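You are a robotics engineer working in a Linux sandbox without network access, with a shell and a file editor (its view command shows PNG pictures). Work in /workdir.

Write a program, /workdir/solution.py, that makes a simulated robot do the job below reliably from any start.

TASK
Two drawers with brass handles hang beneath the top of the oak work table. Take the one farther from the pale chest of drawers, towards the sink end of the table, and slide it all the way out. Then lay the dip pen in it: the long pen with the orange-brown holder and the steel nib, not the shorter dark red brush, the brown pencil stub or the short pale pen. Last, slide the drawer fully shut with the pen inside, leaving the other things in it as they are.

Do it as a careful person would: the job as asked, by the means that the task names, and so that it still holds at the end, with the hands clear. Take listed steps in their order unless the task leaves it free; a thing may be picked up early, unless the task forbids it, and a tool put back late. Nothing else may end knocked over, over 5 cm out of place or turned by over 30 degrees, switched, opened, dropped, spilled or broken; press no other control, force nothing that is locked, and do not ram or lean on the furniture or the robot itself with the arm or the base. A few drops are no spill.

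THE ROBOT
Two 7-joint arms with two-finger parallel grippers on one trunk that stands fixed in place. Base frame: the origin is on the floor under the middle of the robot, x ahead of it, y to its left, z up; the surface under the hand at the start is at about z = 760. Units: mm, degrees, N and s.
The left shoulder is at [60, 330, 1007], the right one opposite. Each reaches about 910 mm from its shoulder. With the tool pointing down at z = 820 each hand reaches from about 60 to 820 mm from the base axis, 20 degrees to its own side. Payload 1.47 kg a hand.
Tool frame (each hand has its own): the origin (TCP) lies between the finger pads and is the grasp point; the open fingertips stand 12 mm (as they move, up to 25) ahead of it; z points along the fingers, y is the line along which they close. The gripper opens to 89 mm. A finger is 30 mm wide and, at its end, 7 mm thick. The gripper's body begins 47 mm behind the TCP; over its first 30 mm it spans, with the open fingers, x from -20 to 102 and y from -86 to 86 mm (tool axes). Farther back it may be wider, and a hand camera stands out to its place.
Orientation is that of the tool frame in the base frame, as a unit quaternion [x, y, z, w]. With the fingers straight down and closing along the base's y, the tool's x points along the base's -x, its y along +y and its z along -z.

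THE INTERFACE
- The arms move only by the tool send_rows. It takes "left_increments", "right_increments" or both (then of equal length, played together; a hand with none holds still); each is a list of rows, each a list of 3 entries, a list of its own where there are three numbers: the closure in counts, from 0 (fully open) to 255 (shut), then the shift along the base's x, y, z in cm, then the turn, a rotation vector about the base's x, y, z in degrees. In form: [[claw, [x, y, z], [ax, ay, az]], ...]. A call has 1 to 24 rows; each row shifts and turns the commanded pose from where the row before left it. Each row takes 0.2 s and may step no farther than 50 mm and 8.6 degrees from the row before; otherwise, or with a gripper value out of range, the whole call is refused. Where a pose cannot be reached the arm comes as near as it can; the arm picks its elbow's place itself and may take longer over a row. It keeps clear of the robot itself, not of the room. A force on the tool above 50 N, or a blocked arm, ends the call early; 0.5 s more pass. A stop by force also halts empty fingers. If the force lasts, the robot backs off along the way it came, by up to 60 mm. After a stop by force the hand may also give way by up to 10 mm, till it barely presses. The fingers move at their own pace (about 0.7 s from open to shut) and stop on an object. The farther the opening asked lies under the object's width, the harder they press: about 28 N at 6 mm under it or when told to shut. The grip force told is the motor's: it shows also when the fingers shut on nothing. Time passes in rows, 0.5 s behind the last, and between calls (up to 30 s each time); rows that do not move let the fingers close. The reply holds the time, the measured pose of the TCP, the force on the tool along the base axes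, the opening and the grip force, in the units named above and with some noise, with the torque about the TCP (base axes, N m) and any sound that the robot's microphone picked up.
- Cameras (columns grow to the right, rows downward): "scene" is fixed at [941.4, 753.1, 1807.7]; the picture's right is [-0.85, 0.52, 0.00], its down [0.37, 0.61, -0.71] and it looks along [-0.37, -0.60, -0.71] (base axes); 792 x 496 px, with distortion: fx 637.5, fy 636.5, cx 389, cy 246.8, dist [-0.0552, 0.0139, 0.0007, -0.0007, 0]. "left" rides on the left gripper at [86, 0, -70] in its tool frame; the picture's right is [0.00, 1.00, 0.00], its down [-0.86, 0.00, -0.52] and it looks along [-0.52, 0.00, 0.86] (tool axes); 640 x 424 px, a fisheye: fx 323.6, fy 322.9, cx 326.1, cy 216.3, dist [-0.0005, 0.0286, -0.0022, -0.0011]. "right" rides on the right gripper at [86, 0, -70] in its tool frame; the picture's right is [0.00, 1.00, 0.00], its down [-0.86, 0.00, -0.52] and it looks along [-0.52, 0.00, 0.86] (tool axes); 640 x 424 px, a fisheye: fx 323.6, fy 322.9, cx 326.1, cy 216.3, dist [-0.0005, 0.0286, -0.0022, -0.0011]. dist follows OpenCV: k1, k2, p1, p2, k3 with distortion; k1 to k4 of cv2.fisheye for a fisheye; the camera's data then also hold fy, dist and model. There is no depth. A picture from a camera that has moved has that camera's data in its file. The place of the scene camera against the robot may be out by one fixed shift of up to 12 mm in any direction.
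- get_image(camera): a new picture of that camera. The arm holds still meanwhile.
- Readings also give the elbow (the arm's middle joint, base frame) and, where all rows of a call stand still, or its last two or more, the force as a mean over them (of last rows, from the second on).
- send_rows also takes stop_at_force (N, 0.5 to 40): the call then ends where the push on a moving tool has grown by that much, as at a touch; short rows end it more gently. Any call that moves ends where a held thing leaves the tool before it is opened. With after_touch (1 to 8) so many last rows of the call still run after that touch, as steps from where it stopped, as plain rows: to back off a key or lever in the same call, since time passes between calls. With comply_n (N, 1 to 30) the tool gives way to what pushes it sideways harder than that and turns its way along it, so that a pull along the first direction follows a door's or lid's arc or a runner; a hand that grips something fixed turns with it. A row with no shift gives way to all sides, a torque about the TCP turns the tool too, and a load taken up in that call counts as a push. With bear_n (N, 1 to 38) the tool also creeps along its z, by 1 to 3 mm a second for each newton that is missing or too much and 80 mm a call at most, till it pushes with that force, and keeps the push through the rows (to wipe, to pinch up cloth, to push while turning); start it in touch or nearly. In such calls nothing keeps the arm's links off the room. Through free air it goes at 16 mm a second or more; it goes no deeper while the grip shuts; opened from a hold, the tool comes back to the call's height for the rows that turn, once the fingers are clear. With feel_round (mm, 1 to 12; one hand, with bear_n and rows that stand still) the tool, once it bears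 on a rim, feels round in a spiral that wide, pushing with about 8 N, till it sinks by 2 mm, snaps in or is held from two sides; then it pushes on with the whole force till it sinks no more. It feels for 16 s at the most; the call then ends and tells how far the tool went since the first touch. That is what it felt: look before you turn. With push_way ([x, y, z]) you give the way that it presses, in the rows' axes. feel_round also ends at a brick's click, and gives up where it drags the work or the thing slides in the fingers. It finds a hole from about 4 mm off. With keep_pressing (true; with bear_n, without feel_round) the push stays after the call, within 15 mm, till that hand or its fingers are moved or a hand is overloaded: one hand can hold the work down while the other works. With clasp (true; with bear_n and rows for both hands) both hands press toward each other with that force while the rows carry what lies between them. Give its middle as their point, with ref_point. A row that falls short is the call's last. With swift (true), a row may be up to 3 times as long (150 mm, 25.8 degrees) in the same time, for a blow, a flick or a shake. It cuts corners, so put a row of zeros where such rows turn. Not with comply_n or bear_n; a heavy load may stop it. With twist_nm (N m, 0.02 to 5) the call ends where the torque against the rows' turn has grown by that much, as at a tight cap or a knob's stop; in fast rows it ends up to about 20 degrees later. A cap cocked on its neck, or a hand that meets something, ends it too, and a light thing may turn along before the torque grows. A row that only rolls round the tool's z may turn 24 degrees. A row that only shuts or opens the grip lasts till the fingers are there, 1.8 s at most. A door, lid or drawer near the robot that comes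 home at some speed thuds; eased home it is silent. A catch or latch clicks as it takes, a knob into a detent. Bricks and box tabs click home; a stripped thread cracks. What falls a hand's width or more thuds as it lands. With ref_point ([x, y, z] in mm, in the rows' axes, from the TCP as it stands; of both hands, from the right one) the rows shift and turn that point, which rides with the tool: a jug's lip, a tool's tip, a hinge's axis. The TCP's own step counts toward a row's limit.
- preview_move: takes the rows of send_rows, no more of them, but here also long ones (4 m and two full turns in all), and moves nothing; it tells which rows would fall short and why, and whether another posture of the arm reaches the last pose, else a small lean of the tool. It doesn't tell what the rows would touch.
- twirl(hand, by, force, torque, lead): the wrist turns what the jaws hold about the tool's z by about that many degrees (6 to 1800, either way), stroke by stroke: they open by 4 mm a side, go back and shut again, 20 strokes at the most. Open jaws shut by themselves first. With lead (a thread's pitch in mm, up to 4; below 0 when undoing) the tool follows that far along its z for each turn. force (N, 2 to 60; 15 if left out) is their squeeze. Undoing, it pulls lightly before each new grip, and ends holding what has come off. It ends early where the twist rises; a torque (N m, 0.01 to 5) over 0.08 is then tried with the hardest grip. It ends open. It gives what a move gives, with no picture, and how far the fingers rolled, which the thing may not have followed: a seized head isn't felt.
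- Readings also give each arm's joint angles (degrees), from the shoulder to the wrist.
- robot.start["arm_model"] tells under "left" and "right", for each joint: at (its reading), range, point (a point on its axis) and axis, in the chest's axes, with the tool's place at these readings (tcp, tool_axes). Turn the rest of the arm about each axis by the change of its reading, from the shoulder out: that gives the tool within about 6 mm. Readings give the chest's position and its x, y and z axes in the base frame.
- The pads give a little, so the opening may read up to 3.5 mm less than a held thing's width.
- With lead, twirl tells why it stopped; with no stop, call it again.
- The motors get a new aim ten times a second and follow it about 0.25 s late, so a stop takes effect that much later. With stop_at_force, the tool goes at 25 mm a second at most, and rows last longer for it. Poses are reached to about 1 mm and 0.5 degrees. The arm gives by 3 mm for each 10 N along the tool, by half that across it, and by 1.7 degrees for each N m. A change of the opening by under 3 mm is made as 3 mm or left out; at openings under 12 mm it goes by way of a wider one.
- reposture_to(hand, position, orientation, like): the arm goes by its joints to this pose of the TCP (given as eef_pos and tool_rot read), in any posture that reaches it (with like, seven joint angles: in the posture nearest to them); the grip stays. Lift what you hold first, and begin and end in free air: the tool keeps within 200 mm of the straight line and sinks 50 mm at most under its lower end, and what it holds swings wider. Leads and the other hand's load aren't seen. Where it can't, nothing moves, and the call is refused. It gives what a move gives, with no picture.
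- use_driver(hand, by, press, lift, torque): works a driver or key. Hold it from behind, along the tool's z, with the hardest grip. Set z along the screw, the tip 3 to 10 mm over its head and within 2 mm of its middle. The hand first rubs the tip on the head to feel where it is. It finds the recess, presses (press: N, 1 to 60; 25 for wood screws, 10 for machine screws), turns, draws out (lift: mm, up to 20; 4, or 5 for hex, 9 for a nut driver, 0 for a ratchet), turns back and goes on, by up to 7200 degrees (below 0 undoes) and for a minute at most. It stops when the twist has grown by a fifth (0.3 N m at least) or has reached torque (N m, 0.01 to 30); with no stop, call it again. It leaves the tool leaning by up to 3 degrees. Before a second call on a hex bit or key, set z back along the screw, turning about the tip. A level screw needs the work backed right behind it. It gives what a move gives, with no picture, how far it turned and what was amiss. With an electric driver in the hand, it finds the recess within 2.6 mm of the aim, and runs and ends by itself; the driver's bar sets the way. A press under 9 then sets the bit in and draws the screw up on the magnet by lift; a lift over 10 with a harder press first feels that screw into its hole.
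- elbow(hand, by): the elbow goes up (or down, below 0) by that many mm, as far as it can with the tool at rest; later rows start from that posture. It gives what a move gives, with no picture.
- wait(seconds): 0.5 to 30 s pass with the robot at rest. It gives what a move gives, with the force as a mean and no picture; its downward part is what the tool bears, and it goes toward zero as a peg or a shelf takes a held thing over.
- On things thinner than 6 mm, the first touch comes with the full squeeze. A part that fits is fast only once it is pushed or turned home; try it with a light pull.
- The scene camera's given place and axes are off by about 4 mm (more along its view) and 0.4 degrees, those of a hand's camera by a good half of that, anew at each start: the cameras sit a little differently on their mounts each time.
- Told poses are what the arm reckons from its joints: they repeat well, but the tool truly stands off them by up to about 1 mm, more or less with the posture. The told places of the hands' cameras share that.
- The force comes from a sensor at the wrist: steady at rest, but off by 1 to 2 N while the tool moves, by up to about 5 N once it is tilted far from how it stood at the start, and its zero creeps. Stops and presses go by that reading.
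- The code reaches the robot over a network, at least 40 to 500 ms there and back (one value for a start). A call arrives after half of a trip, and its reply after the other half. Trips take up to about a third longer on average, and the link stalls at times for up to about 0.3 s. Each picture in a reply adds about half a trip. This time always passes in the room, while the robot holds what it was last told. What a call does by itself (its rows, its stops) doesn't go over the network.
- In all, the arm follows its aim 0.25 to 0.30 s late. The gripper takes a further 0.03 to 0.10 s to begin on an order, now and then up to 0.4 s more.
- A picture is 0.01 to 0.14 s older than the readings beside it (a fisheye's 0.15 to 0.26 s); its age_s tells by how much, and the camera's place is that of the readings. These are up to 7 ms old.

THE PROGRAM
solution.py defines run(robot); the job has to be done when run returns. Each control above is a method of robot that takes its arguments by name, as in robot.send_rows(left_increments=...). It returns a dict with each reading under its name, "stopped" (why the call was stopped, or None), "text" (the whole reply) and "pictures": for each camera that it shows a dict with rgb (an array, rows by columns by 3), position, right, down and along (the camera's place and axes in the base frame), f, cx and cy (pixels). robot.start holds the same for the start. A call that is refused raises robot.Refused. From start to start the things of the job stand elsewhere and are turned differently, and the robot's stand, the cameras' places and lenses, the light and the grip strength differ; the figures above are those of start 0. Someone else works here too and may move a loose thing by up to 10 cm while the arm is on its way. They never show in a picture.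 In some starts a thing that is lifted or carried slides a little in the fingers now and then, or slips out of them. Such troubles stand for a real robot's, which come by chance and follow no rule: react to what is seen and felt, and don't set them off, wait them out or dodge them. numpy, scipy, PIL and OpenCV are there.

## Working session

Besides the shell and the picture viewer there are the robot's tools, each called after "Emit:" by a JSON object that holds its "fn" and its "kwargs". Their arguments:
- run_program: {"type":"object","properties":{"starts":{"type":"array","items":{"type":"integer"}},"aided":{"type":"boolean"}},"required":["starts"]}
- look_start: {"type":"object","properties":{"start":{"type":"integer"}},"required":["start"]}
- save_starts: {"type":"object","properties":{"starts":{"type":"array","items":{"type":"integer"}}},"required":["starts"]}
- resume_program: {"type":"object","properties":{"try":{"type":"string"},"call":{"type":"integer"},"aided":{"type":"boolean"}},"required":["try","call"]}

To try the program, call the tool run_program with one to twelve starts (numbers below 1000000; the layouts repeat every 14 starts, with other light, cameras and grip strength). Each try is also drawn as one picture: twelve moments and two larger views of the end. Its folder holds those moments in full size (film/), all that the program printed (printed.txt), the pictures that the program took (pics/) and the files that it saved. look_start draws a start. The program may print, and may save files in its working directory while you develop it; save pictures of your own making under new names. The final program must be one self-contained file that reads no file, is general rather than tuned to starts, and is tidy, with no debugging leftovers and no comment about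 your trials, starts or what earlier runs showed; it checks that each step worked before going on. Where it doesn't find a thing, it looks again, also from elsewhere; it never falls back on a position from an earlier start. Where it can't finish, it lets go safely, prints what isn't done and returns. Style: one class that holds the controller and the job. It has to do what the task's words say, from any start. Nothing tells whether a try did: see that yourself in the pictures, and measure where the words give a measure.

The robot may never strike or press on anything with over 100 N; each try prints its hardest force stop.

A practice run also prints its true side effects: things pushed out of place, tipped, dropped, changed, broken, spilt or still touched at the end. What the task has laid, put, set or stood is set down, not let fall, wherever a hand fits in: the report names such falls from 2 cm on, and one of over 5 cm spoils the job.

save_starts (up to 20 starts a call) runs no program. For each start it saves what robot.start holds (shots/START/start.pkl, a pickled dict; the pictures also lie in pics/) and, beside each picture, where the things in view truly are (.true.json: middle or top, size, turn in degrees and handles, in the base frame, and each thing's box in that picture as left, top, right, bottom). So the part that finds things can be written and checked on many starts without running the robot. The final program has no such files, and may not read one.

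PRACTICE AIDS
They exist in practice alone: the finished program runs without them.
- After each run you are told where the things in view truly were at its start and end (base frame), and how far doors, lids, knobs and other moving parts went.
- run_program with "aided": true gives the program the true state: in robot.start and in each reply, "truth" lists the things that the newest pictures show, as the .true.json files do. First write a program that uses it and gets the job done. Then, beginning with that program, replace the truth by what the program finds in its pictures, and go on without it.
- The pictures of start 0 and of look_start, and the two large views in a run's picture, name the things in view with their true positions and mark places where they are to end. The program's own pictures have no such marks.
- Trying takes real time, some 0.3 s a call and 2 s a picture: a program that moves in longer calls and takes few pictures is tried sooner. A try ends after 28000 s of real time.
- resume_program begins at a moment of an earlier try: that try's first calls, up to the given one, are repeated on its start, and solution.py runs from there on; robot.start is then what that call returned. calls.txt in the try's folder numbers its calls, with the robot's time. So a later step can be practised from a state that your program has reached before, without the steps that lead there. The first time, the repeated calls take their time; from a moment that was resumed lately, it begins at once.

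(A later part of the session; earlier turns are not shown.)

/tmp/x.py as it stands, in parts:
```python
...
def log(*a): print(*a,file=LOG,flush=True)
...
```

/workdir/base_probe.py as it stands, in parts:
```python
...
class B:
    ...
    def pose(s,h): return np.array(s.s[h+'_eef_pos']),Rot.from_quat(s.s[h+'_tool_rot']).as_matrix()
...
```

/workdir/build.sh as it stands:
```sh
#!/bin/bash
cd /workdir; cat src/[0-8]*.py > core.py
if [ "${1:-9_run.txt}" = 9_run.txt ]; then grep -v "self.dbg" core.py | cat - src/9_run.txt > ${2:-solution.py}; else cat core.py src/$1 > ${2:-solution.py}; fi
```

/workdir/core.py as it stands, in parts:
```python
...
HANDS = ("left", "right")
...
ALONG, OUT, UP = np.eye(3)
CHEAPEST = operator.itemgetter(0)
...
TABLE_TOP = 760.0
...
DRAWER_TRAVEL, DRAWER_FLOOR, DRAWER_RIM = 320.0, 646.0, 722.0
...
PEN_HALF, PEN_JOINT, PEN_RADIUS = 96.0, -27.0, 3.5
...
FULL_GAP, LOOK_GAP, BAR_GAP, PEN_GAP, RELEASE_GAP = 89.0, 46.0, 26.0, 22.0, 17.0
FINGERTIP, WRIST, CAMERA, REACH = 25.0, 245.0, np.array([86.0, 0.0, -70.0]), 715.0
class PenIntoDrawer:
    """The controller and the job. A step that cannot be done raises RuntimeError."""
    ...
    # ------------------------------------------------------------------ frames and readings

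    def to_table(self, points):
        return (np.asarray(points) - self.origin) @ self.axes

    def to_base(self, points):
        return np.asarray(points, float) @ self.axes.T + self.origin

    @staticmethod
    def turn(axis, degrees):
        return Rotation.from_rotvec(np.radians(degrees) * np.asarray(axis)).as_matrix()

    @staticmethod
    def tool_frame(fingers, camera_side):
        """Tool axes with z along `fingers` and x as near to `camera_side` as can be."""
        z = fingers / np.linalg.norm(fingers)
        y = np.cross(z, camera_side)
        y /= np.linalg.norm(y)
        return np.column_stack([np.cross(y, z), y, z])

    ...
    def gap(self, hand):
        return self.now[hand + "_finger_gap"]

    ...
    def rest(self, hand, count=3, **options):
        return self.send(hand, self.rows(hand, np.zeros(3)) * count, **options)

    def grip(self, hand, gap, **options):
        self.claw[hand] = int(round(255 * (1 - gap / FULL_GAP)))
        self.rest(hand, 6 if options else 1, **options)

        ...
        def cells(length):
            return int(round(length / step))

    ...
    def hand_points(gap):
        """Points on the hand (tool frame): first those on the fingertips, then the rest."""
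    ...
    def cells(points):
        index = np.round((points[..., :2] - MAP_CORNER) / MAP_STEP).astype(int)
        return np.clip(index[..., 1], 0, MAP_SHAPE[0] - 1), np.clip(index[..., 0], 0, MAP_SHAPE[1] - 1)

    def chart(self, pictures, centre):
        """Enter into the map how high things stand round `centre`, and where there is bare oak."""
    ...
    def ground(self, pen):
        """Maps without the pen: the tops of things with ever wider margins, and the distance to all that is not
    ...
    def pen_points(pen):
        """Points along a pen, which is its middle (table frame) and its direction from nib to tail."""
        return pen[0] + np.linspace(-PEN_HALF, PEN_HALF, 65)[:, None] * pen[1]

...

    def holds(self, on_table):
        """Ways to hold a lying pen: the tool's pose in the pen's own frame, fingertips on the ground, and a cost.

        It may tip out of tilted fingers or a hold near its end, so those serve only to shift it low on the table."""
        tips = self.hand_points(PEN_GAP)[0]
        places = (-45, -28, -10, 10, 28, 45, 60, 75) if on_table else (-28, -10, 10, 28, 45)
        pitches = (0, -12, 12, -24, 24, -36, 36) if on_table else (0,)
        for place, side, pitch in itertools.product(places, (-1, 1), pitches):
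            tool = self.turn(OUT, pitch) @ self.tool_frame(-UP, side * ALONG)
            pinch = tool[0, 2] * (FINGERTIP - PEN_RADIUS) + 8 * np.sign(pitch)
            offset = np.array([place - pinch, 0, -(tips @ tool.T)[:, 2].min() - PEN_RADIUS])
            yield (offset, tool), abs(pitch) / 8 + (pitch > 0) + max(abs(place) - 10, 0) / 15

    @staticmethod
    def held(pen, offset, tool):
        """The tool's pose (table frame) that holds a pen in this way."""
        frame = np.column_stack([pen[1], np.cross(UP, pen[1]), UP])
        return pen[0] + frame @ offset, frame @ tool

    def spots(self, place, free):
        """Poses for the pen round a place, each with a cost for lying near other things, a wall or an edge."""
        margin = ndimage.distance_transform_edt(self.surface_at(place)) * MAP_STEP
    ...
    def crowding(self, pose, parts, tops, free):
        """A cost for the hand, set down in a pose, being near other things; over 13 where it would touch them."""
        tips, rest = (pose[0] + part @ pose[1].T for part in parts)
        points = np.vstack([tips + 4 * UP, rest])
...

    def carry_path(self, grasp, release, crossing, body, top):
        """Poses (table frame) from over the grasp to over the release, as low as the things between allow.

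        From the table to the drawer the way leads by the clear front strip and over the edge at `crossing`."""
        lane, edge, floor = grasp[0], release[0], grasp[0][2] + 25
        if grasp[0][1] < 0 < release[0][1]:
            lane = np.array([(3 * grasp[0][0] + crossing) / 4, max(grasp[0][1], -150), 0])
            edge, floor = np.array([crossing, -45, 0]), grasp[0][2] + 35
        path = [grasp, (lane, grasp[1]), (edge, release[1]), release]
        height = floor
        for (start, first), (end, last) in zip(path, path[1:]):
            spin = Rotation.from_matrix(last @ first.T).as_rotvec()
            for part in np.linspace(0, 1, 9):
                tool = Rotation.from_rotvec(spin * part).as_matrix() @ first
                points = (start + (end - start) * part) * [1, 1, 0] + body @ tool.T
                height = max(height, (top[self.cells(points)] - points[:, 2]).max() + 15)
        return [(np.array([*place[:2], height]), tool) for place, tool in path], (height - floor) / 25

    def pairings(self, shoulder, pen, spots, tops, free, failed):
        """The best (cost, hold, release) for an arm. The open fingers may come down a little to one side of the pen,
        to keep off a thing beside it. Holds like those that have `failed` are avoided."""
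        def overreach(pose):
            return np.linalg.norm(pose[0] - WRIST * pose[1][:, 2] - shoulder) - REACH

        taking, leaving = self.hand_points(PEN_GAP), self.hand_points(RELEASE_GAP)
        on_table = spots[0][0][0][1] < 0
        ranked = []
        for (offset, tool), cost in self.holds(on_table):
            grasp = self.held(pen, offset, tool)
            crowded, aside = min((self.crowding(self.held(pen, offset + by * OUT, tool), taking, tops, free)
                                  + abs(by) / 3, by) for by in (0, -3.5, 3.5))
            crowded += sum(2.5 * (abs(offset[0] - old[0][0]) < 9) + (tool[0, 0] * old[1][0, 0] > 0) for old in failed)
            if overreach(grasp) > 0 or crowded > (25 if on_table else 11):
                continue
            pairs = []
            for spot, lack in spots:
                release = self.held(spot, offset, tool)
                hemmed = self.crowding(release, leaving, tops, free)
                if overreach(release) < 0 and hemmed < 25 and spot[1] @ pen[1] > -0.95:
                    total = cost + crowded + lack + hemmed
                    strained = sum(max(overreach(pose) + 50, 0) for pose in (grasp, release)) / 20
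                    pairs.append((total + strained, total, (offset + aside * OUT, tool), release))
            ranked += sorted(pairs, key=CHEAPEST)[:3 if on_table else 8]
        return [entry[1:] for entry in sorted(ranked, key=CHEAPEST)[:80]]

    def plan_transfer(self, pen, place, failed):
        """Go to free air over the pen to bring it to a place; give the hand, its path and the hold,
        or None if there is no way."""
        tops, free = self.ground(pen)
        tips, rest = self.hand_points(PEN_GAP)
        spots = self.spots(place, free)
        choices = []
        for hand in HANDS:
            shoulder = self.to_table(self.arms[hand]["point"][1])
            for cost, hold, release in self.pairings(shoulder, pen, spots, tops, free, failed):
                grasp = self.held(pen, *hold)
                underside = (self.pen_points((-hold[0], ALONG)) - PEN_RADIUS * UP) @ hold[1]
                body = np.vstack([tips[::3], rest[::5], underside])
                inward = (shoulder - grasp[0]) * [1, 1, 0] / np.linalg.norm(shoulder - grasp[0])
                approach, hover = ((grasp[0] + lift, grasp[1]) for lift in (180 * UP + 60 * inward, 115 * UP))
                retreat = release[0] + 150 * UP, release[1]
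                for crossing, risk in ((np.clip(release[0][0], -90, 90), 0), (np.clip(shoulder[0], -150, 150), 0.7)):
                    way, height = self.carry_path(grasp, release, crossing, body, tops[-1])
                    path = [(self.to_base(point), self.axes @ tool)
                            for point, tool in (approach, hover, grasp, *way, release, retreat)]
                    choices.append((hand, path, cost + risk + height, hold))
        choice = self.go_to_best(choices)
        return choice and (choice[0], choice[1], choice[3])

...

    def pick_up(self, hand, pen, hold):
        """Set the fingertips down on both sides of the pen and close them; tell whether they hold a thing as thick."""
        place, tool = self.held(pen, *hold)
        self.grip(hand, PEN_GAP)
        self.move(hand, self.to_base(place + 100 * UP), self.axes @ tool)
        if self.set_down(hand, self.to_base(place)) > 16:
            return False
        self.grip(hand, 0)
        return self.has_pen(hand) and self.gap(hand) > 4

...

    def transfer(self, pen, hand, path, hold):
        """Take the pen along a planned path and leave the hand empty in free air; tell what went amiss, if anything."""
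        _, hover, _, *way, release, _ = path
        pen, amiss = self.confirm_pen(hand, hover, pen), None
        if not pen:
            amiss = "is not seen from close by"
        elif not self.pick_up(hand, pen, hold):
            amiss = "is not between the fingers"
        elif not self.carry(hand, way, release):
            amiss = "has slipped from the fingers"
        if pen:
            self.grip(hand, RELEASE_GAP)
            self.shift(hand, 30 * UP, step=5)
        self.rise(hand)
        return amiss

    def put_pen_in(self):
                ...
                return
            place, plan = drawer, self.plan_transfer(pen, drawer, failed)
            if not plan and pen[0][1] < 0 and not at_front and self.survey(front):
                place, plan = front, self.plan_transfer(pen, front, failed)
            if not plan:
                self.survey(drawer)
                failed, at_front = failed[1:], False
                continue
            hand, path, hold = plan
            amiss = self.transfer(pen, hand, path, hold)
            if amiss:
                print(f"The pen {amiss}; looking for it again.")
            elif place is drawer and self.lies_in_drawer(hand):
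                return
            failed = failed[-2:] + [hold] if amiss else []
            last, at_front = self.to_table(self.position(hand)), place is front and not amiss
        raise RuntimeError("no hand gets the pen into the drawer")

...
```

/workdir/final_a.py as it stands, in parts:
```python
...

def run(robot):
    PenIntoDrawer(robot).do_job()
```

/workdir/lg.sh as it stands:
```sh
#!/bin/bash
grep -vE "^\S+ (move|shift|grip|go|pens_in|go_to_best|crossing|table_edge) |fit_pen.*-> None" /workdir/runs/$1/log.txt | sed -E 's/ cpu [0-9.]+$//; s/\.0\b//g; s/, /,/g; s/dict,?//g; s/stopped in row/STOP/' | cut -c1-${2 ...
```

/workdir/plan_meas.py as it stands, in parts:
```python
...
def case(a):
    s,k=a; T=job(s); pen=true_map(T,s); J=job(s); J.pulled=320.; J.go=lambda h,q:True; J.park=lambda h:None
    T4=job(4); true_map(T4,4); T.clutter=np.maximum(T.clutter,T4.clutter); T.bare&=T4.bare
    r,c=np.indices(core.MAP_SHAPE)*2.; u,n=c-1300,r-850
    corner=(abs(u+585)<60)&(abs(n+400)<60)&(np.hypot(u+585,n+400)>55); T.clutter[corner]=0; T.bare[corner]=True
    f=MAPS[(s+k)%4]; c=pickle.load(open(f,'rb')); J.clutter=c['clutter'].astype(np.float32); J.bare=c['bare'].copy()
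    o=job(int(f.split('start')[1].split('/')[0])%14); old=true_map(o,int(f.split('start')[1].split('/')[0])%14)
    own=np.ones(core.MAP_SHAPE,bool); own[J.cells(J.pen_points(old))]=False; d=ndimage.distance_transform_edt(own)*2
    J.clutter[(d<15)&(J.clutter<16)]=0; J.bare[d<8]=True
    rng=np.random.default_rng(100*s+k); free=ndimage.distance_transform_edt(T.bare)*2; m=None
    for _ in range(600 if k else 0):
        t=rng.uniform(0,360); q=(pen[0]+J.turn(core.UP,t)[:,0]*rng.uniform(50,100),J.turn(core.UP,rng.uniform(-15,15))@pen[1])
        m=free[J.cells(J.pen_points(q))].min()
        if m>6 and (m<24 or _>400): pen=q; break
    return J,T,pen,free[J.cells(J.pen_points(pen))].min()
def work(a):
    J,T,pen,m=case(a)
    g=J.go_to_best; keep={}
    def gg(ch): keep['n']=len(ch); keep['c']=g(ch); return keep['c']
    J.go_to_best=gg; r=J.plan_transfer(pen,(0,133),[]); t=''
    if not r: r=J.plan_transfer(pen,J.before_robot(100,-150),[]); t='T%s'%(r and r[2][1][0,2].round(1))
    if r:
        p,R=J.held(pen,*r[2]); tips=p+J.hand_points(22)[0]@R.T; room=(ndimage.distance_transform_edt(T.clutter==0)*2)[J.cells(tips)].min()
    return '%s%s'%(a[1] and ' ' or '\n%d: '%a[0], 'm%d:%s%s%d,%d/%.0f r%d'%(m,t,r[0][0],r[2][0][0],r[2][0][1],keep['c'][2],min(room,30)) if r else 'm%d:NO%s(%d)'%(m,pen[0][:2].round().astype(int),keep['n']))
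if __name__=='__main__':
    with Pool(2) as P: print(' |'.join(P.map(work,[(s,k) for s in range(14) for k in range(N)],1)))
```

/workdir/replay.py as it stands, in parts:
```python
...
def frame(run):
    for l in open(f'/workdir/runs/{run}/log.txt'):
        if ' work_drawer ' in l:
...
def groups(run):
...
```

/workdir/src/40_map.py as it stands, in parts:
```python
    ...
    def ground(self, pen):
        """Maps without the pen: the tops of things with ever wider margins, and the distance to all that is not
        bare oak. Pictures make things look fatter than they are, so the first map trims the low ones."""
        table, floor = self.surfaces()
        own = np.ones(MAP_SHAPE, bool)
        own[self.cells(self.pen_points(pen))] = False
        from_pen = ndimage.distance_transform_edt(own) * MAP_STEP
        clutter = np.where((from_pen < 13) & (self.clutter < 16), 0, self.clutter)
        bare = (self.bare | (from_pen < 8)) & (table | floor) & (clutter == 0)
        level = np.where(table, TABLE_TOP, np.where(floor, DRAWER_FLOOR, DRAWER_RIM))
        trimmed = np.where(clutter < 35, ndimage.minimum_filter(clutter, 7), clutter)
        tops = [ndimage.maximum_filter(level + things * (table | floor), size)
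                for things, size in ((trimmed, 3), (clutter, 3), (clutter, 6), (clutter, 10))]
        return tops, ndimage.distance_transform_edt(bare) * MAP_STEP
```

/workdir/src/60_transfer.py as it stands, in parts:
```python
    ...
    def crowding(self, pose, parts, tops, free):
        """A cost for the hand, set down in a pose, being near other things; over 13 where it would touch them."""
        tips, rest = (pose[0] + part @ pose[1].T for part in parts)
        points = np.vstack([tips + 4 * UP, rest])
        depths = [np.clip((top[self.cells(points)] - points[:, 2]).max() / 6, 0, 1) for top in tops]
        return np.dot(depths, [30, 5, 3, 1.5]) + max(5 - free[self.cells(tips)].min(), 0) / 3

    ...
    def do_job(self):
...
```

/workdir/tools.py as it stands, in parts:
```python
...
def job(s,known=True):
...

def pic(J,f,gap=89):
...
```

View /workdir/pics/a.png

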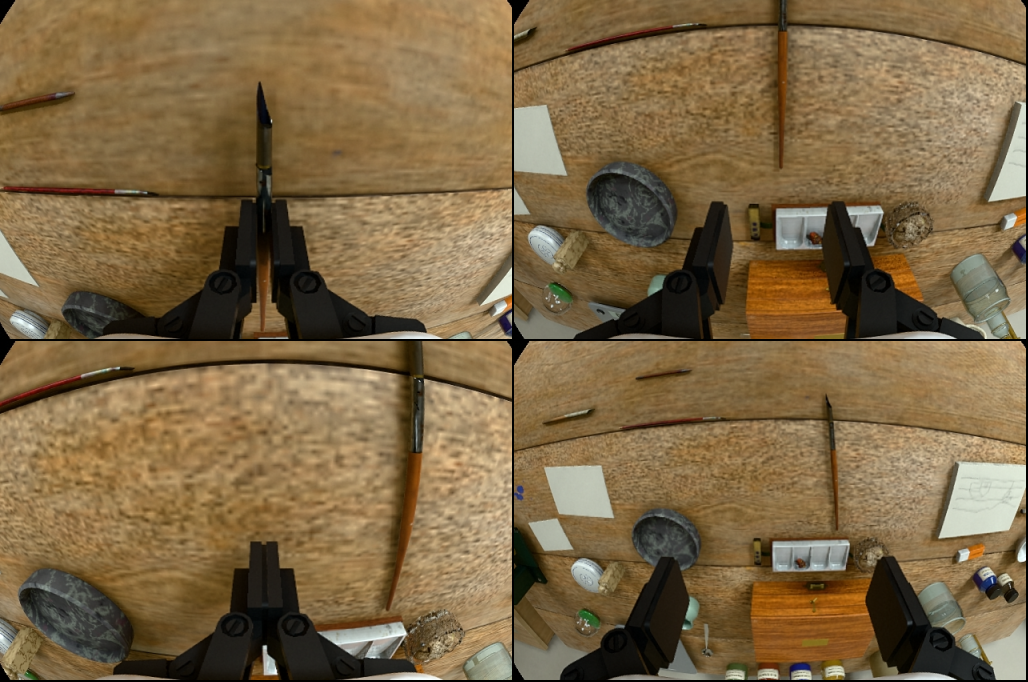

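```bash
cd /workdir; python3 - <<'E'
t='src/60_transfer.py'
s=open(t).read()
a=s.index('    def holds('); b=s.index('    @staticmethod\n    def held(')
s=s[:a]+'''    def holds(self, on_table):
        """Ways to hold a lying pen: the tool's pose in the pen's own frame, fingertips on the ground, and the poses
        that lead to it, each with a cost.

        The pen may tip out of tilted fingers or a hold near its end, so those serve only to shift it low on the table.
        The open fingers may come down to one side, off a thing beside the pen, or askew, to reach farther:
        as they close they bring it into line."""
        tips = self.hand_points(PEN_GAP)[0]
        places = (-45, -28, -10, 10, 28, 45, 58, 70) if on_table else (-28, -10, 10, 28, 45)
        pitches = (0, -12, 12, -24, 24, -36, 36) if on_table else (0,)
        for place, side, pitch in itertools.product(places, (-1, 1), pitches):
            tool = self.turn(OUT, pitch) @ self.tool_frame(-UP, side * ALONG)
            pinch = tool[0, 2] * (FINGERTIP - PEN_RADIUS) + 8 * np.sign(pitch)
            offset = np.array([-pinch, 0, -(tips @ tool.T)[:, 2].min() - PEN_RADIUS])
            cost = abs(pitch) / 8 + (pitch > 0) + max(abs(place) - 10, 0) / 15
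            ways = [(0, 0), (-3.5, 0), (3.5, 0)] + [(0, skew) for skew in (-30, -15, 15, 30) if abs(pitch) > 20]
            entries = [((self.turn(UP, skew) @ offset + [place, aside, 0], self.turn(UP, skew) @ tool),
                        cost + abs(aside) / 3 + abs(skew) / 10) for aside, skew in ways]
            yield entries[0][0], entries

'''+s[b:]
a=s.index('    def pairings('); b=s.index('    def plan_transfer(')
s=s[:a]+'''    def pairings(self, shoulder, pen, spots, tops, free, failed):
        """The best (cost, entry, release, the pen in the tool's frame) for an arm. Entries like those that have
        `failed` are avoided."""
        def stretch(pose):
            spare = REACH - np.linalg.norm(pose[0] - WRIST * pose[1][:, 2] - shoulder)
            return max(50 - spare, 0) / 15 if spare > 0 else np.inf

        taking, leaving = self.hand_points(PEN_GAP), self.hand_points(RELEASE_GAP)
        on_table = spots[0][0][0][1] < 0
        ranked = []
        for hold, entries in self.holds(on_table):
            load = self.pen_points((-hold[0], ALONG)) @ hold[1]
            grasps = []
            for (offset, tool), cost in entries:
                grasp = self.held(pen, offset, tool)
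                crowded = self.crowding(grasp, taking, tops, free)
                crowded += sum(2.5 * (abs(offset[0] - old[0][0]) < 9) + (tool[:, 0] @ old[1][:, 0] > 0) for old in failed)
                if crowded < (25 if on_table else 11):
                    swept = (tops[0][self.cells(grasp[0] + load @ grasp[1].T)] > pen[0][2]).any()
                    grasps.append((cost + crowded + 6 * swept + stretch(grasp), (offset, tool)))
            cost, entry = min(grasps, key=CHEAPEST, default=(np.inf, None))
            pairs = []
            for spot, lack in spots:
                release = self.held(spot, *hold)
                if cost + stretch(release) < np.inf and spot[1] @ pen[1] > -0.95:
                    hemmed = self.crowding(release, leaving, tops, free)
                    pairs += [(cost + lack + hemmed + stretch(release), entry, release, load)] * int(hemmed < 25)
            ranked += sorted(pairs, key=CHEAPEST)[:3 if on_table else 8]
        return sorted(ranked, key=CHEAPEST)[:80]

'''+s[b:]
def rep(a,b):
    global s
    assert s.count(a)==1,a; s=s.replace(a,b)
rep('''            for cost, hold, release in self.pairings(shoulder, pen, spots, tops, free, failed):
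                grasp = self.held(pen, *hold)
                underside = (self.pen_points((-hold[0], ALONG)) - PEN_RADIUS * UP) @ hold[1]
                body = np.vstack([tips[::3], rest[::5], underside])
''','''            for cost, entry, release, load in self.pairings(shoulder, pen, spots, tops, free, failed):
                grasp = self.held(pen, *entry)
                body = np.vstack([tips[::3], rest[::5], load - PEN_RADIUS * UP @ grasp[1]])
''')
rep("cost + risk + height, hold))","cost + risk + height, entry))")
rep("give the hand, its path and the hold,","give the hand, its path and the entry,")
rep("lane, edge, floor = grasp[0], release[0], grasp[0][2] + 25","lane, edge, floor = grasp[0], release[0], grasp[0][2] + 18")
rep("def pick_up(self, hand, pen, hold):","def pick_up(self, hand, pen, entry):")
rep("place, tool = self.held(pen, *hold)\n        self.grip(hand, PEN_GAP)","place, tool = self.held(pen, *entry)\n        self.grip(hand, PEN_GAP)")
rep("def transfer(self, pen, hand, path, hold):","def transfer(self, pen, hand, path, entry):")
rep("self.pick_up(hand, pen, hold)","self.pick_up(hand, pen, entry)")
rep("hand, path, hold = plan","hand, path, entry = plan")
rep("self.transfer(pen, hand, path, hold)","self.transfer(pen, hand, path, entry)")
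rep("failed[-2:] + [hold]","failed[-2:] + [entry]")
open(t,'w').write(s)
E
./build.sh 9_log.txt; awk 'length>120' core.py
sed -i "s/t='T%s'%(r and r\[2\]\[1\]\[0,2\].round(1))/t='T%s'%(r and r[2][1][:2,2].round(1))/" plan_meas.py
python3 - <<'E'
s=open('/workdir/plan_meas.py').read()
s=s.replace("if m>6 and (m<24 or _>400): pen=q; break","P=J.pen_points(q)\n        if ((P[:,1]<-478)&(P[:,0]>-455)).any(): continue\n        if m>6 and (m<24 or _>400 or k>3): pen=q; break")
s=s.replace("[(s,k) for s in range(14) for k in range(N)]","eval(sys.argv[2]) if len(sys.argv)>2 else [(s,k) for s in range(14) for k in range(N)]")
open('/workdir/plan_meas.py','w').write(s)
E
time python3 plan_meas.py 4 "[(s,k) for s in range(14) for k in range(4)]+[(s,k) for s in (10,7,4,5) for k in range(4,16)]"
```

```text
                crowded += sum(2.5 * (abs(offset[0] - old[0][0]) < 9) + (tool[:, 0] @ old[1][:, 0] > 0) for old in failed)

0: m38:r45,0/8 r30 | m13:r10,0/4 r16 | m14:r10,0/4 r30 | m16:r-10,0/4 r24 |
1: m72:r-10,0/4 r30 | m14:r-10,0/6 r22 | m14:r-10,3/8 r26 | m14:r-10,0/9 r30 |
2: m26:r10,0/4 r30 | m23:r-28,0/6 r30 | m22:r45,0/7 r24 | m10:r-28,0/12 r30 |
3: m28:r10,0/1 r30 | m22:r10,0/7 r30 | m19:r-10,0/1 r30 | m12:r-10,0/1 r30 |
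4: m32:r45,0/9 r16 | m12:r45,0/5 r30 | m13:r28,0/4 r24 | m23:r45,0/5 r27 |
5: m52:r-10,0/1 r30 | m10:r45,-3/6 r12 | m8:NO[-319 -388](0) | m21:r45,0/7 r26 |
6: m45:r-28,0/6 r30 | m18:T[0.4 0. ]r-45,3/8 r22 | m21:r-10,0/10 r30 | m8:r-28,0/5 r30 |
7: m32:r10,0/1 r26 | m10:r10,0/7 r24 | m23:r10,0/1 r30 | m18:r45,-3/16 r6 |
8: m36:r-10,0/7 r30 | m14:r28,0/3 r30 | m10:r-10,0/1 r30 | m16:r-10,0/1 r30 |
9: m66:r-28,0/5 r30 | m16:r-10,0/4 r30 | m16:r-10,0/6 r30 | m8:r45,0/8 r30 |
10: m56:r10,0/6 r30 | m18:r28,0/5 r30 | m8:r-28,0/11 r30 | m12:T[0.4 0.2]r9,0/9 r30 |
11: m129:r-28,0/4 r30 | m64:r-10,0/8 r30 | m52:r-10,0/4 r30 | m148:r-10,0/2 r30 |
12: m98:r-10,0/7 r30 | m22:r-10,0/2 r30 | m10:r-10,0/3 r26 | m18:r-28,0/3 r30 |
13: m16:r-10,3/3 r30 | m16:r-10,0/1 r14 | m17:r10,0/3 r30 | m10:r10,3/9 r6 | m21:T[-0.4  0.2]r10,0/9 r8 | m35:T[-0.4  0.2]r-9,0/10 r30 | m132:r45,0/8 r30 | m24:T[0.4 0.2]r-10,0/10 r26 | m86:r28,0/5 r30 | m33:T[-0.5  0.3]r14,-2/10 r8 | m36:T[0.4 0.1]r-28,0/7 r30 | m126:r10,0/4 r30 | m118:r10,0/4 r30 | m94:r28,0/6 r30 | m78:r45,0/8 r30 | m116:r-10,0/4 r30 | m32:r10,0/1 r30 | m80:r10,0/7 r30 | m40:r-10,0/1 r30 | m48:r-10,0/1 r30 | m88:r10,0/1 r30 | m88:r45,0/7 r30 | m63:r10,0/1 r30 | m66:r10,0/1 r30 | m39:r10,0/1 r30 | m26:r10,0/7 r30 | m34:r45,-3/13 r24 | m53:r-10,0/1 r30 | m16:r45,0/12 r10 | m6:T[0. 0.]r70,-3/11 r16 | m15:T[-0.2  0. ]r54,0/7 r26 | m29:T[-0.2  0. ]r66,3/12 r24 | m14:T[-0.2  0. ]r41,0/7 r12 | m14:r45,0/16 r12 | m12:T[-0.2  0. ]r41,0/7 r29 | m36:NO[-489 -568](0) | m38:T[-0.6  0. ]r32,0/8 r30 | m22:T[-0.6  0. ]r74,3/16 r17 | m22:r45,0/8 r16 | m42:T[-0.6  0. ]r74,3/16 r30 | m58:r-10,0/1 r30 | m20:r10,0/2 r30 | m48:r10,0/1 r30 | m62:r10,0/7 r30 | m67:r-10,0/3 r30 | m52:r10,0/1 r30 | m8:r45,-3/6 r16 | m22:r45,0/7 r18 | m66:r10,0/3 r30 | m74:r10,0/1 r30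 | m51:r10,0/1 r30 | m10:r10,-3/12 r4
real	2m55.191s
user	5m19.418s
sys	0m24.047s
```

```bash
cd /workdir; python3 - <<'E'
t='src/60_transfer.py'
s=open(t).read()
def rep(a,b):
    global s
    assert s.count(a)==1,a; s=s.replace(a,b)
rep("(-45, -28, -10, 10, 28, 45, 58, 70)","(-65, -45, -28, -10, 10, 28, 45, 58, 70)")
rep('''                crowded += sum(2.5 * (abs(offset[0] - old[0][0]) < 9) + (tool[:, 0] @ old[1][:, 0] > 0) for old in failed)
''','''                for old_offset, old_tool in failed:
                    crowded += 2.5 * (abs(offset[0] - old_offset[0]) < 9) + (tool[:, 0] @ old_tool[:, 0] > 0)
''')
open(t,'w').write(s)
E
./build.sh 9_log.txt
cat > dr_stat.py <<'E'
from replay import *
from multiprocessing import Pool
cv2.setNumThreads(1)
def work(f):
    s=int(f.split('start')[1].split('/')[0]); J=job(s%14)
    if f.endswith('pkl'):
        c=pickle.load(open(f,'rb')); J.origin,J.axes,J.pulled=c['origin'],c['axes'],c['pulled']; P=c['pictures']
        if c['centre'][1]<0: return f+' skip'
    else:
        J.origin,J.axes,J.pulled=frame(f'020_start{s}'); P=[pic(J,x) for _,x,_ in groups(f[5:-1])[4]]
    J.chart(P,np.array([0,133.,646]))
    tops,free=J.ground((np.array([-350,-150,763.5]),core.ALONG)); out=[]
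    for sp,c in J.spots((0,133),free)[::2]:
        H=[J.crowding(J.held(sp,*h),J.hand_points(17),tops,free) for h,_ in J.holds(False)][::2]
        out.append('(%d,%d) %.0f+%.0f..%.0f'%(sp[0][0],sp[0][1],c,min(H),max(H)))
    return f[5:17]+' '+' '.join(out)
if __name__=='__main__':
    F=['runs/019_start100/','runs/019_start102/']+sorted(glob.glob('runs/0[012][0-9]_*/chart1.pkl'))[-26:]
    with Pool(2) as P: print('\n'.join(P.map(work,F,1)))
E
time python3 dr_stat.py
```

```text
019_start100 (0,130) 2+10..11 (-40,136) 3+0..11 (40,133) 4+11..11 (20,67) 5+6..10 (-20,67) 5+6..10 (60,67) 5+6..10
019_start102 (-20,142) 1+0..1 (30,70) 1+40..40 (20,145) 1+0..1 (-10,67) 1+4..40 (-60,142) 2+0..0 (-50,67) 3+4..40
007_start4/c (-30,136) 0+0..4 (10,139) 1+0..9 (50,139) 2+2..9 (20,67) 3+40..41 (-20,67) 3+41..41 (60,67) 4+40..41
007_start5/c (-20,139) 1+0..0 (20,142) 1+0..2 (20,67) 2+40..40 (-60,139) 2+0..0 (-20,67) 2+40..41 (60,67) 2+40..40
008_start3/c (-20,139) 1+0..0 (30,67) 1+40..40 (20,142) 1+0..2 (-10,67) 2+40..40 (-60,139) 2+0..0 (60,142) 3+0..2
008_start8/c (-20,133) 1+0..9 (20,133) 1+2..9 (-60,139) 3+0..1 (60,136) 3+9..9 (20,67) 4+41..41 (-20,67) 4+41..41
009_start1/c (-30,136) 0+0..0 (10,136) 1+0..0 (50,139) 2+0..1 (20,67) 3+40..41 (-20,67) 3+41..41 (60,67) 4+40..41
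009_start2/c (0,133) 1+0..9 (-50,130) 2+0..2 (40,133) 2+4..9 (20,67) 4+41..41 (60,67) 5+41..41 (-20,67) 5+41..41
009_start6/c (-20,136) 1+0..2 (20,136) 1+0..2 (-60,133) 2+0..1 (60,136) 3+1..2 (20,67) 3+41..41 (-20,67) 4+41..41
009_start7/c (-10,139) 1+0..2 (20,67) 2+40..40 (30,139) 2+0..9 (-50,139) 2+0..0 (-20,67) 2+40..41 (60,67) 3+40..40
009_start8/c (0,133) 1+0..9 (-40,133) 2+0..9 (40,133) 2+2..9 (20,67) 4+41..41 (60,67) 5+41..41 (0,169) 5+2..35
010_start10/ (-10,136) 1+0..0 (30,139) 1+0..1 (-50,136) 1+0..0 (20,67) 3+6..6 (-20,67) 3+6..6 (60,67) 4+6..6
010_start11/ (-10,130) 3+4..11 (30,130) 3+11..11 (-60,136) 3+4..9 (10,166) 7+9..41 (-30,160) 7+9..41 (30,67) 8+35..41
010_start12/ (-20,136) 1+0..0 (20,136) 1+0..9 (-60,136) 2+0..0 (20,67) 2+6..6 (-20,67) 3+6..6 (60,139) 3+0..10
010_start13/ (-20,139) 1+0..0 (20,142) 1+0..2 (20,67) 2+40..40 (-60,139) 2+0..0 (-20,67) 2+6..40 (60,67) 3+40..40
010_start6/c (-10,133) 1+0..9 (30,133) 2+2..9 (-50,133) 2+0..0 (20,67) 4+6..6 (-30,163) 4+0..10 (60,67) 4+6..6
010_start9/c (-20,130) 1+0..11 (20,130) 2+0..11 (-60,136) 3+0..2 (60,130) 4+2..11 (10,166) 5+1..36 (-40,166) 5+2..41
011_start14/ (0,136) 1+0..1 (-50,133) 1+0..0 (40,136) 1+0..1 (20,67) 3+6..6 (-20,67) 4+6..41 (-20,169) 4+0..2
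011_start18/ (-10,139) 1+0..1 (30,139) 1+0..1 (-50,136) 2+0..0 (20,67) 2+6..6 (-20,67) 3+6..6 (60,67) 3+5..6
011_start19/ (-10,136) 1+0..11 (30,136) 2+10..11 (-50,133) 2+0..5 (20,67) 3+6..6 (60,67) 3+5..6 (-20,67) 3+6..41
016_start17/ (-10,130) 1+0..0 (-50,130) 1+0..0 (30,133) 2+0..1 (0,166) 4+2..2 (20,67) 5+6..6 (-40,166) 5+0..41
016_start18/ (-10,136) 1+0..1 (30,136) 1+0..1 (-50,136) 2+0..0 (20,67) 3+6..6 (-20,67) 3+6..6 (60,67) 4+6..6
017_start10/ (-10,139) 1+0..1 (30,139) 1+0..1 (20,67) 2+5..6 (-50,139) 2+0..0 (-20,67) 2+6..6 (60,67) 3+5..6
017_start12/ (-20,136) 1+0..10 (20,136) 1+0..10 (20,67) 2+6..6 (-20,67) 3+6..6 (-60,136) 3+0..0 (60,67) 3+5..6
017_start7/c (-20,139) 2+0..4 (20,133) 2+0..11 (-60,133) 3+0..0 (20,67) 3+6..10 (60,133) 4+6..11 (60,67) 4+6..10
018_start1/c (0,142) 1+0..1 (20,67) 1+4..5 (-20,67) 1+5..6 (-40,142) 1+0..0 (40,142) 2+0..1 (60,67) 2+4..5
020_start100 (-10,130) 2+5..11 (30,130) 3+11..11 (-50,136) 3+1..10 (20,67) 4+6..10 (-20,67) 5+10..10 (60,67) 5+6..6
020_start102 (-20,142) 1+0..1 (30,70) 1+40..40 (20,145) 1+0..1 (-10,67) 1+4..40 (-60,142) 2+0..0 (-50,67) 3+4..40
real	9m37.663s
user	7m0.540s
sys	11m12.631s
```

```bash
cd /workdir; python3 - <<'E'
def sub(p,a,b):
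    s=open(p).read(); assert s.count(a)==1,(p,a,s.count(a)); open(p,'w').write(s.replace(a,b))
sub('src/40_map.py',"level = np.where(table, TABLE_TOP, np.where(floor, DRAWER_FLOOR, DRAWER_RIM))","level = ndimage.maximum_filter(np.where(table, TABLE_TOP, np.where(floor, DRAWER_FLOOR, DRAWER_RIM)), 5)")
sub('src/60_transfer.py',"being near other things; over 13 where it would touch them.","being near other things: 10 where it may touch them, 40 where it\n        surely does.")
E
cat > mk_resume.py <<'E'
from replay import *
ref=sys.argv[1]; s=int(ref.split('start')[1]); o,ax,p=frame(ref); J=job(s%14)
arms={h:{k:np.asarray(v).tolist() for k,v in a.items()} for h,a in J.arms.items()}
t=open('src/9_log.txt').read()
open('src/9_resume.txt','w').write(t[:t.index('def run(')]+f'''
ARMS={arms}
PenIntoDrawer.arm_model=lambda s,h:{{k:np.array(v) for k,v in ARMS[h].items()}}
def run(robot):
    J=PenIntoDrawer(robot); J.origin=np.array({o.tolist()}); J.axes=np.array({ax.tolist()}); J.pulled={p}
    for h in HANDS: J.claw[h]=int(255*(1-min(J.gap(h),89)/89))
    J.open_drawer=lambda:None
    try: J.do_job()
    except Exception: log(traceback.format_exc()); print('CRASHED',traceback.format_exc()[-300:])
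''')
E
python3 mk_resume.py 020_start102; ./build.sh 9_resume.txt; sed -n 95,108p runs/019_start102/calls.txt | tr '\n' ';'
```

```text
95 195.8 s get_image;96 196.8 s send_rows;97 197.8 s send_rows;98 202.0 s send_rows;99 206.8 s send_rows;100 208.0 s send_rows;101 209.0 s send_rows;102 210.8 s send_rows;103 212.5 s send_rows;104 216.5 s reposture_to;105 217.5 s reposture_to;106 218.9 s send_rows;107 219.7 s send_rows;108 219.8 s get_image;
```

Emit:
{"fn": "resume_program", "kwargs": {"try": "019_start102", "call": 103}}

```text
start 102: the program ran to its end; ended at 503 s after 99 calls; force stops 0; side effects: none; picture: runs/022_start102/film.png
truly, at the start (base frame, mm): pen drawer middle [906.0, -128.0, 665.0], slid to 0.0 (shut 0.0, open 320.0); dip pen middle [731.0, -646.0, 764.0], turned 130.0 degrees; brown pencil stub middle [470.0, -470.0, 762.0], turned -135.0 degrees; fine red brush middle [513.0, -513.0, 761.0], turned -135.0 degrees; quill pen middle [379.0, -604.0, 763.0], turned -135.0 degrees; slant palette middle [784.0, -525.0, 772.0], turned -135.0 degrees; wooden cover middle [782.0, -526.0, 763.0], turned -135.0 degrees; gilt ink stick middle [727.0, -580.0, 764.0], turned -135.0 degrees; natural sponge middle [849.0, -459.0, 779.0]; gamboge lump middle [782.0, -542.0, 776.0], turned -135.0 degrees
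truly, at the end (base frame, mm): pen drawer middle [906.0, -128.0, 665.0], slid to -0.0 (shut 0.0, open 320.0); quill pen middle [379.0, -604.0, 763.0], turned -135.0 degrees; brown pencil stub middle [470.0, -470.0, 762.0], turned -135.0 degrees; fine red brush middle [513.0, -513.0, 761.0], turned -135.0 degrees; trial card middle [446.0, -707.0, 761.0], turned -139.0 degrees; slate inkstone middle [612.0, -661.0, 770.0], turned -135.0 degrees; supply drawer middle [412.0, -624.0, 665.0], slid to 0.0 (shut 0.0, open 320.0); embosser lever middle [288.0, -938.0, 969.0], turned to -0.0 degrees (shut 0.0, open 50.0); soapstone seal middle [573.0, -799.0, 794.0], turned -127.0 degrees
truly, parts that move: pen drawer slides from 0 (shut) to 320 (open) mm: 0 at the start, 0 to 320 on the way, -0 at the end; supply drawer slides from 0 (shut) to 320 (open) mm: 0 at the start, 0 to 0 on the way, 0 at the end; embosser lever turns from 0 (shut) to 50 (open) degrees: -0 at the start, -0 to -0 on the way, -0 at the end; brass hook turns from 0 (shut) to 80 (open) degrees: -0 at the start, -0 to -0 on the way, -0 at the end; brass drawer pull turns from 0 (shut) to 85 (open) degrees: 0 at the start, 0 to 0 on the way, 0 at the end; colour box lid turns from 0 (shut) to 100 (open) degrees: -0 at the start, -0 to -0 on the way, -0 at the end; colour box drawer slides from 0 (shut) to 110 (open) mm: 0 at the start, 0 to 0 on the way, 0 at the end; bulldog clip jaw turns from 0 (shut) to 32 (open) degrees: -0 at the start, -0 to -0 on the way, -0 at the end
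Done: the pen lies in the shut drawer.
```

Emit:
{"fn": "resume_program", "kwargs": {"try": "019_start102", "call": 494}}

```text
start 102: the program ran to its end; ended at 1970 s after 306 calls; force stops 0; side effects: none; picture: runs/023_start102/film.png
truly, at the start (base frame, mm): pen drawer middle [906.0, -128.0, 665.0], slid to 0.0 (shut 0.0, open 320.0); dip pen middle [731.0, -646.0, 764.0], turned 130.0 degrees; brown pencil stub middle [470.0, -470.0, 762.0], turned -135.0 degrees; fine red brush middle [513.0, -513.0, 761.0], turned -135.0 degrees; quill pen middle [379.0, -604.0, 763.0], turned -135.0 degrees; slant palette middle [784.0, -525.0, 772.0], turned -135.0 degrees; wooden cover middle [782.0, -526.0, 763.0], turned -135.0 degrees; gilt ink stick middle [727.0, -580.0, 764.0], turned -135.0 degrees; natural sponge middle [849.0, -459.0, 779.0]; gamboge lump middle [782.0, -542.0, 776.0], turned -135.0 degrees
truly, at the end (base frame, mm): pen drawer middle [906.0, -128.0, 665.0], slid to -0.0 (shut 0.0, open 320.0); quill pen middle [379.0, -604.0, 763.0], turned -135.0 degrees; brown pencil stub middle [470.0, -470.0, 762.0], turned -135.0 degrees; fine red brush middle [513.0, -513.0, 761.0], turned -135.0 degrees; trial card middle [446.0, -707.0, 761.0], turned -139.0 degrees; slate inkstone middle [612.0, -661.0, 770.0], turned -135.0 degrees; supply drawer middle [412.0, -624.0, 665.0], slid to 0.0 (shut 0.0, open 320.0); embosser lever middle [288.0, -938.0, 969.0], turned to -0.0 degrees (shut 0.0, open 50.0); soapstone seal middle [573.0, -799.0, 794.0], turned -127.0 degrees
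truly, parts that move: pen drawer slides from 0 (shut) to 320 (open) mm: 0 at the start, 0 to 319.9 on the way, -0 at the end; right ribbon tab turns from 0 (shut) to 50 (open) degrees: -1 at the start, -1 to -1 on the way, -1 at the end; colour box lid turns from 0 (shut) to 100 (open) degrees: -0 at the start, -0 to -0 on the way, -0 at the end; colour box drawer slides from 0 (shut) to 110 (open) mm: 0 at the start, 0 to 0 on the way, 0 at the end; supply drawer slides from 0 (shut) to 320 (open) mm: 0 at the start, 0 to 0 on the way, 0 at the end; bulldog clip jaw turns from 0 (shut) to 32 (open) degrees: -0 at the start, -0 to -0 on the way, -0 at the end; brass hook turns from 0 (shut) to 80 (open) degrees: -0 at the start, -0 to -0 on the way, -0 at the end; brass drawer pull turns from 0 (shut) to 85 (open) degrees: 0 at the start, 0 to 0 on the way, 0 at the end
The pen is not seen from close by; looking for it again.
The pen is not seen from close by; looking for it again.
The pen is not seen from close by; looking for it again.
The pen is not seen from close by; looking for it again.
The pen is not seen from close by; looking for it again.
Done: the pen lies in the shut drawer.
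```

```bash
cd /workdir; ./lg.sh 022_start102 210 | grep -v "fit_pen\|chart" | head -12; echo; grep -B1 -E " confirm_pen | plan_transfer | pick_up | carry " runs/023_start102/log.txt | grep -E "fit_pen|confirm_pen|plan_tr|pick_up|carry" | sed -E 's/ cpu [0-9.]+$//; s/\.0\b//g; s/, /,/g; s/dict,?//g; s/ +/ /g' | sed -E 's/(plan_transfer) .* -> /\1 /' | cut -c1-190; python3 replay.py 023_start102 020_start102 2>&1 | grep -E "^\S+ 1 " | head -20
```

```text
355.3 find_pen (None)  -> ([-509,-398.5,763.5],[0.08,1,0]) 
387.8 plan_transfer (([-509,-398.5,763.5],[0.08,1,0]),(0,133.3),())  -> (right,([45,-3.5,21.5],[0,0,-1],[-1,0,0]),([-105,142.3,671],[1,-0,0]),830) 
391.2 confirm_pen   -> ([-509.4,-399.5,763.5],[0.09,1,0]) [-501.7,-353.9,899.3] [0,-0.4,0.3] 45.9 [-25,35,3,79,-2,66,28] 
402.1 set_down (right,[643.4,-578,785])  -> -1 [-502.2,-355.4,784] [-0.2,-0.2,0.8] 21.9 [-25,44,2,84,-2,52,28] STOP 20 (right hand): the force on the tool change
403.1 pick_up   -> True [-502.3,-355.4,783.9] [0,-0.1,0.3] 6.5 [-25,44,2,84,-2,52,28] 
425.7 set_down (right,[572.3,54.3,671])  -> -0.9 [-104.5,142.9,670.1] [0.2,-0.8,1.1] 6.5 [21,61,22,78,-26,46,6] STOP 19 (right hand): the force on the tool change
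425.7 carry   -> True [-104.5,142.9,670.1] [0.2,-0.8,1.1] 6.5 [21,61,22,78,-26,46,6] STOP 19 (right hand): the force on the tool change
433.5 lies_in_drawer (right)  -> True [-105.5,143.7,910.2] [0.2,-0.5,0.4] 88.3 [19,39,27,75,-18,70,2] 
460.1 measure_bar (left,[0,310.7,681],arr)  -> [0,310.6,681.5] [-0.1,384.9,672.8] [-0.5,0.5,0.1] 45.6 [-46,56,15,134,100,70,-101] 
468.1 take_bar (left,arr,[0,310.7,681.5])  -> True [-1,315.3,680.5] [-1,1.3,-0.5] 9.2 [-41,57,22,130,110,65,-101] 
485.5 slide (left,-320.7,8)  -> True [-0.6,-5.1,680.4] [-1.7,1.9,0.2] 9.2 [-4,78,30,75,130,40,-90] STOP 14 (left hand): the force on the tool changed
492.7 measure_bar (left,[0,-9.7,681.5],arr)  -> [-0.2,-9.9,681.3] [0.1,64.5,672.9] [-0.6,0.7,0.1] 45.9 [-13,72,29,91,129,48,-94] 

1289.4 plan_transfer None 
1357.9 plan_transfer (right,([73.5,-3.5,24.1],[0.21,0,-0.98],[-0.98,0,-0.21]),([-282.5,-150,787.6],[-0.98,0,-0.21]),829.6) 
1361.9 fit_pen ([-527.1,-397.1,763.5],[0.12,0.99,0]) {'hidden': 1} -> None [nan nan 39. 17. nan nan nan 15. nan] 
1361.9 confirm_pen -> None [-514.9,-324,902.3] [0.3,-0.8,0.5] 45.9 [-9,41,-25,71,20,83,17] 
1375.7 plan_transfer None 
1441.3 plan_transfer (right,([-64.3,-3.5,25.4],[-0.41,0,-0.91],[0.91,0,-0.41]),([-420.3,-150,788.9],[0.91,-0,-0.41]),827.9) 
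1445.2 fit_pen ([-527.3,-398.3,763.5],[0.1,1,0]) {'hidden': 1} -> None None 
1445.2 confirm_pen -> None [-530.2,-462,903.6] [0.6,-0.1,0.1] 45.6 [-31,39,7,80,-21,40,-142] 
1461.5 plan_transfer None 
1534.8 plan_transfer (right,([73.5,0,24.1],[0.21,0,-0.98],[-0.98,0,-0.21]),([-429.6,-150,787.6],[0.98,-0,-0.21]),826.6) 
1539.6 fit_pen ([-527.7,-397.5,763.5],[0.13,0.99,0]) {'hidden': 1} -> None [nan nan 37. 16. nan nan nan 15. nan] 
1539.6 confirm_pen -> None [-518,-324.5,902.6] [0.3,-0.6,0.9] 45.9 [-23,38,-4,72,8,80,24] 
1587.5 plan_transfer (right,([45,-3.5,21.5],[0,0,-1],[-1,0,0]),([-65,142.3,671],[1,-0,0]),907.5) 
1591.4 fit_pen ([-523.1,-354.7,763.5],[0.13,0.99,0]) {'hidden': 1} -> None [ 34. 37. 26. 14. 42. 42. -0. -31. 72.] 
1591.4 confirm_pen -> None [-514,-311,899.5] [0.6,-0.2,0.9] 45.9 [4,30,-32,93,18,63,19] 
1612.4 plan_transfer None 
1686.3 plan_transfer (right,([73.5,-3.5,24.1],[0.21,0,-0.98],[0.98,0,0.21]),([-282.5,-150,787.6],[0.98,-0,0.21]),829.6) 
1691.1 fit_pen ([-526.7,-402.8,763.5],[0.09,1,0]) {'hidden': 1} -> None [-5. 29. 37. 35. 2. 35. 19. 29. 12.] 
1691.1 confirm_pen -> None [-517.2,-329.2,902.7] [0.7,-0.7,0.8] 45.9 [-49,46,38,69,-20,84,-143] 
1709.1 plan_transfer None 
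1785.1 plan_transfer (right,([-64.3,-3.5,25.4],[-0.41,0,-0.91],[-0.91,0,0.41]),([-291.8,-150,788.9],[0.91,-0,0.41]),827.9) 
1790.6 fit_pen ([-528.5,-399,763.5],[0.11,0.99,0]) {'hidden': 1} -> ([-526.1,-395.3,763.5],[0.17,0.99,0]) [-23. 29. 16. -3. -28. 16. -27. -20. 43.] 
1790.6 confirm_pen -> ([-526.1,-395.3,763.5],[0.17,0.99,0]) [-531.5,-463.4,903.5] [0.9,-0.4,0.3] 45.9 [-11,42,-21,79,4,40,24] 
1802.8 pick_up -> True [-533.5,-459,787.8] [0.8,-0.6,0.7] 7.3 [-11,51,-20,83,6,28,29] 
1816.9 carry -> True [-291.8,-150.4,788.4] [0.6,-0.1,1.1] 7.3 [-29,33,31,116,4,18,-53] stopped in row 19 (right hand): the force on the tool change
1868.1 plan_transfer (right,([10,0,21.5],[0,0,-1],[-1,0,0]),([-70,142.3,671],[1,-0,0]),820) 
1871.5 fit_pen ([-352.9,-153.9,763.5],[-1,-0.01,0]) {'hidden': 1} -> ([-353.9,-154.4,763.5],[-1,-0.01,0]) [ 13. 36. 27. 14. 15. 39. -5. -8. 102.] 
1871.5 confirm_pen -> ([-353.9,-154.4,763.5],[-1,-0.01,0]) [-363.1,-153.9,899.5] [0.9,-0.4,0.9] 45.9 [6,17,-8,107,3,56,-48] 
1883.6 pick_up -> True [-363.5,-155.2,784.4] [0.7,-0.9,1.1] 7.6 [7,28,-8,112,6,41,-50] 
1903.1 carry -> True [-70.2,142.6,670.2] [0.9,-0.8,1.2] 7.6 [38,65,-2,65,3,49,-9] stopped in row 19 (right hand): the force on the tool change
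```

```bash
cd /workdir; python3 - <<'E'
t='src/60_transfer.py'
s=open(t).read()
def rep(a,b):
    global s
    assert s.count(a)==1,a; s=s.replace(a,b)
rep('''                approach, hover = ((grasp[0] + lift, grasp[1]) for lift in (180 * UP + 60 * inward, 115 * UP))
''','''                approach, hover = (grasp[0] + 180 * UP + 60 * inward, grasp[1]), self.hover(pen, grasp)
''')
rep('''    def carry_path(''','''    @staticmethod
    def hover(pen, grasp):
        """A pose just above a grasp, shifted where the upper edge of the hand's picture would cut off the pen."""
        place, tool = grasp[0] + 115 * UP, grasp[1]
        eye, ahead = place + tool @ CAMERA, np.cross(UP, tool[:, 1])
        edge = eye + tool[:, 2] * (pen[0][2] - eye[2]) / tool[2, 2]
        return place + ahead * max((pen[0] - edge) @ ahead + 60, 0), tool

    def carry_path(''')
open(t,'w').write(s)
E
./build.sh 9_resume.txt; python3 - <<'E'
from tools import *
import core
J=job(4); pen=(np.array([0,0,763.5]),core.ALONG)
for h,e in J.holds(True):
    g=J.held(pen,*h); p,R=J.hover(pen,g)
    if abs(h[1][0,2]) in (0,) or abs(h[1][0,2])>.55 and abs(h[0][0])<30: print(h[0][0].round(),R[:,0].round(1),(p-g[0]).round(),end='; ')
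E
```

```text
-65.0 [-1.  0.  0.] [  0.   0. 115.]; -65.0 [1. 0. 0.] [ 39.   0. 115.]; -45.0 [-1.  0.  0.] [  0.   0. 115.]; -45.0 [1. 0. 0.] [ 19.   0. 115.]; -28.0 [-1.  0.  0.] [  0.   0. 115.]; -23.0 [-0.8  0.   0.6] [  0.   0. 115.]; -28.0 [1. 0. 0.] [  2.   0. 115.]; -23.0 [ 0.8  0.  -0.6] [ 79.   0. 115.]; -10.0 [-1.  0.  0.] [  0.   0. 115.]; -15.0 [-0.8  0.  -0.6] [-41.   0. 115.]; -5.0 [-0.8  0.   0.6] [  0.   0. 115.]; -10.0 [1. 0. 0.] [  0.   0. 115.]; -15.0 [0.8 0.  0.6] [  0.   0. 115.]; -5.0 [ 0.8  0.  -0.6] [ 61.   0. 115.]; 10.0 [-1.  0.  0.] [  0.   0. 115.]; 5.0 [-0.8  0.  -0.6] [-61.   0. 115.]; 15.0 [-0.8  0.   0.6] [  0.   0. 115.]; 10.0 [1. 0. 0.] [  0.   0. 115.]; 5.0 [0.8 0.  0.6] [  0.   0. 115.]; 15.0 [ 0.8  0.  -0.6] [ 41.   0. 115.]; 28.0 [-1.  0.  0.] [ -2.   0. 115.]; 23.0 [-0.8  0.  -0.6] [-79.   0. 115.]; 28.0 [1. 0. 0.] [  0.   0. 115.]; 23.0 [0.8 0.  0.6] [  0.   0. 115.]; 45.0 [-1.  0.  0.] [-19.   0. 115.]; 45.0 [1. 0. 0.] [  0.   0. 115.]; 58.0 [-1.  0.  0.] [-32.   0. 115.]; 58.0 [1. 0. 0.] [  0.   0. 115.]; 70.0 [-1.  0.  0.] [-44.   0. 115.]; 70.0 [1. 0. 0.] [  0.   0. 115.]; 
```

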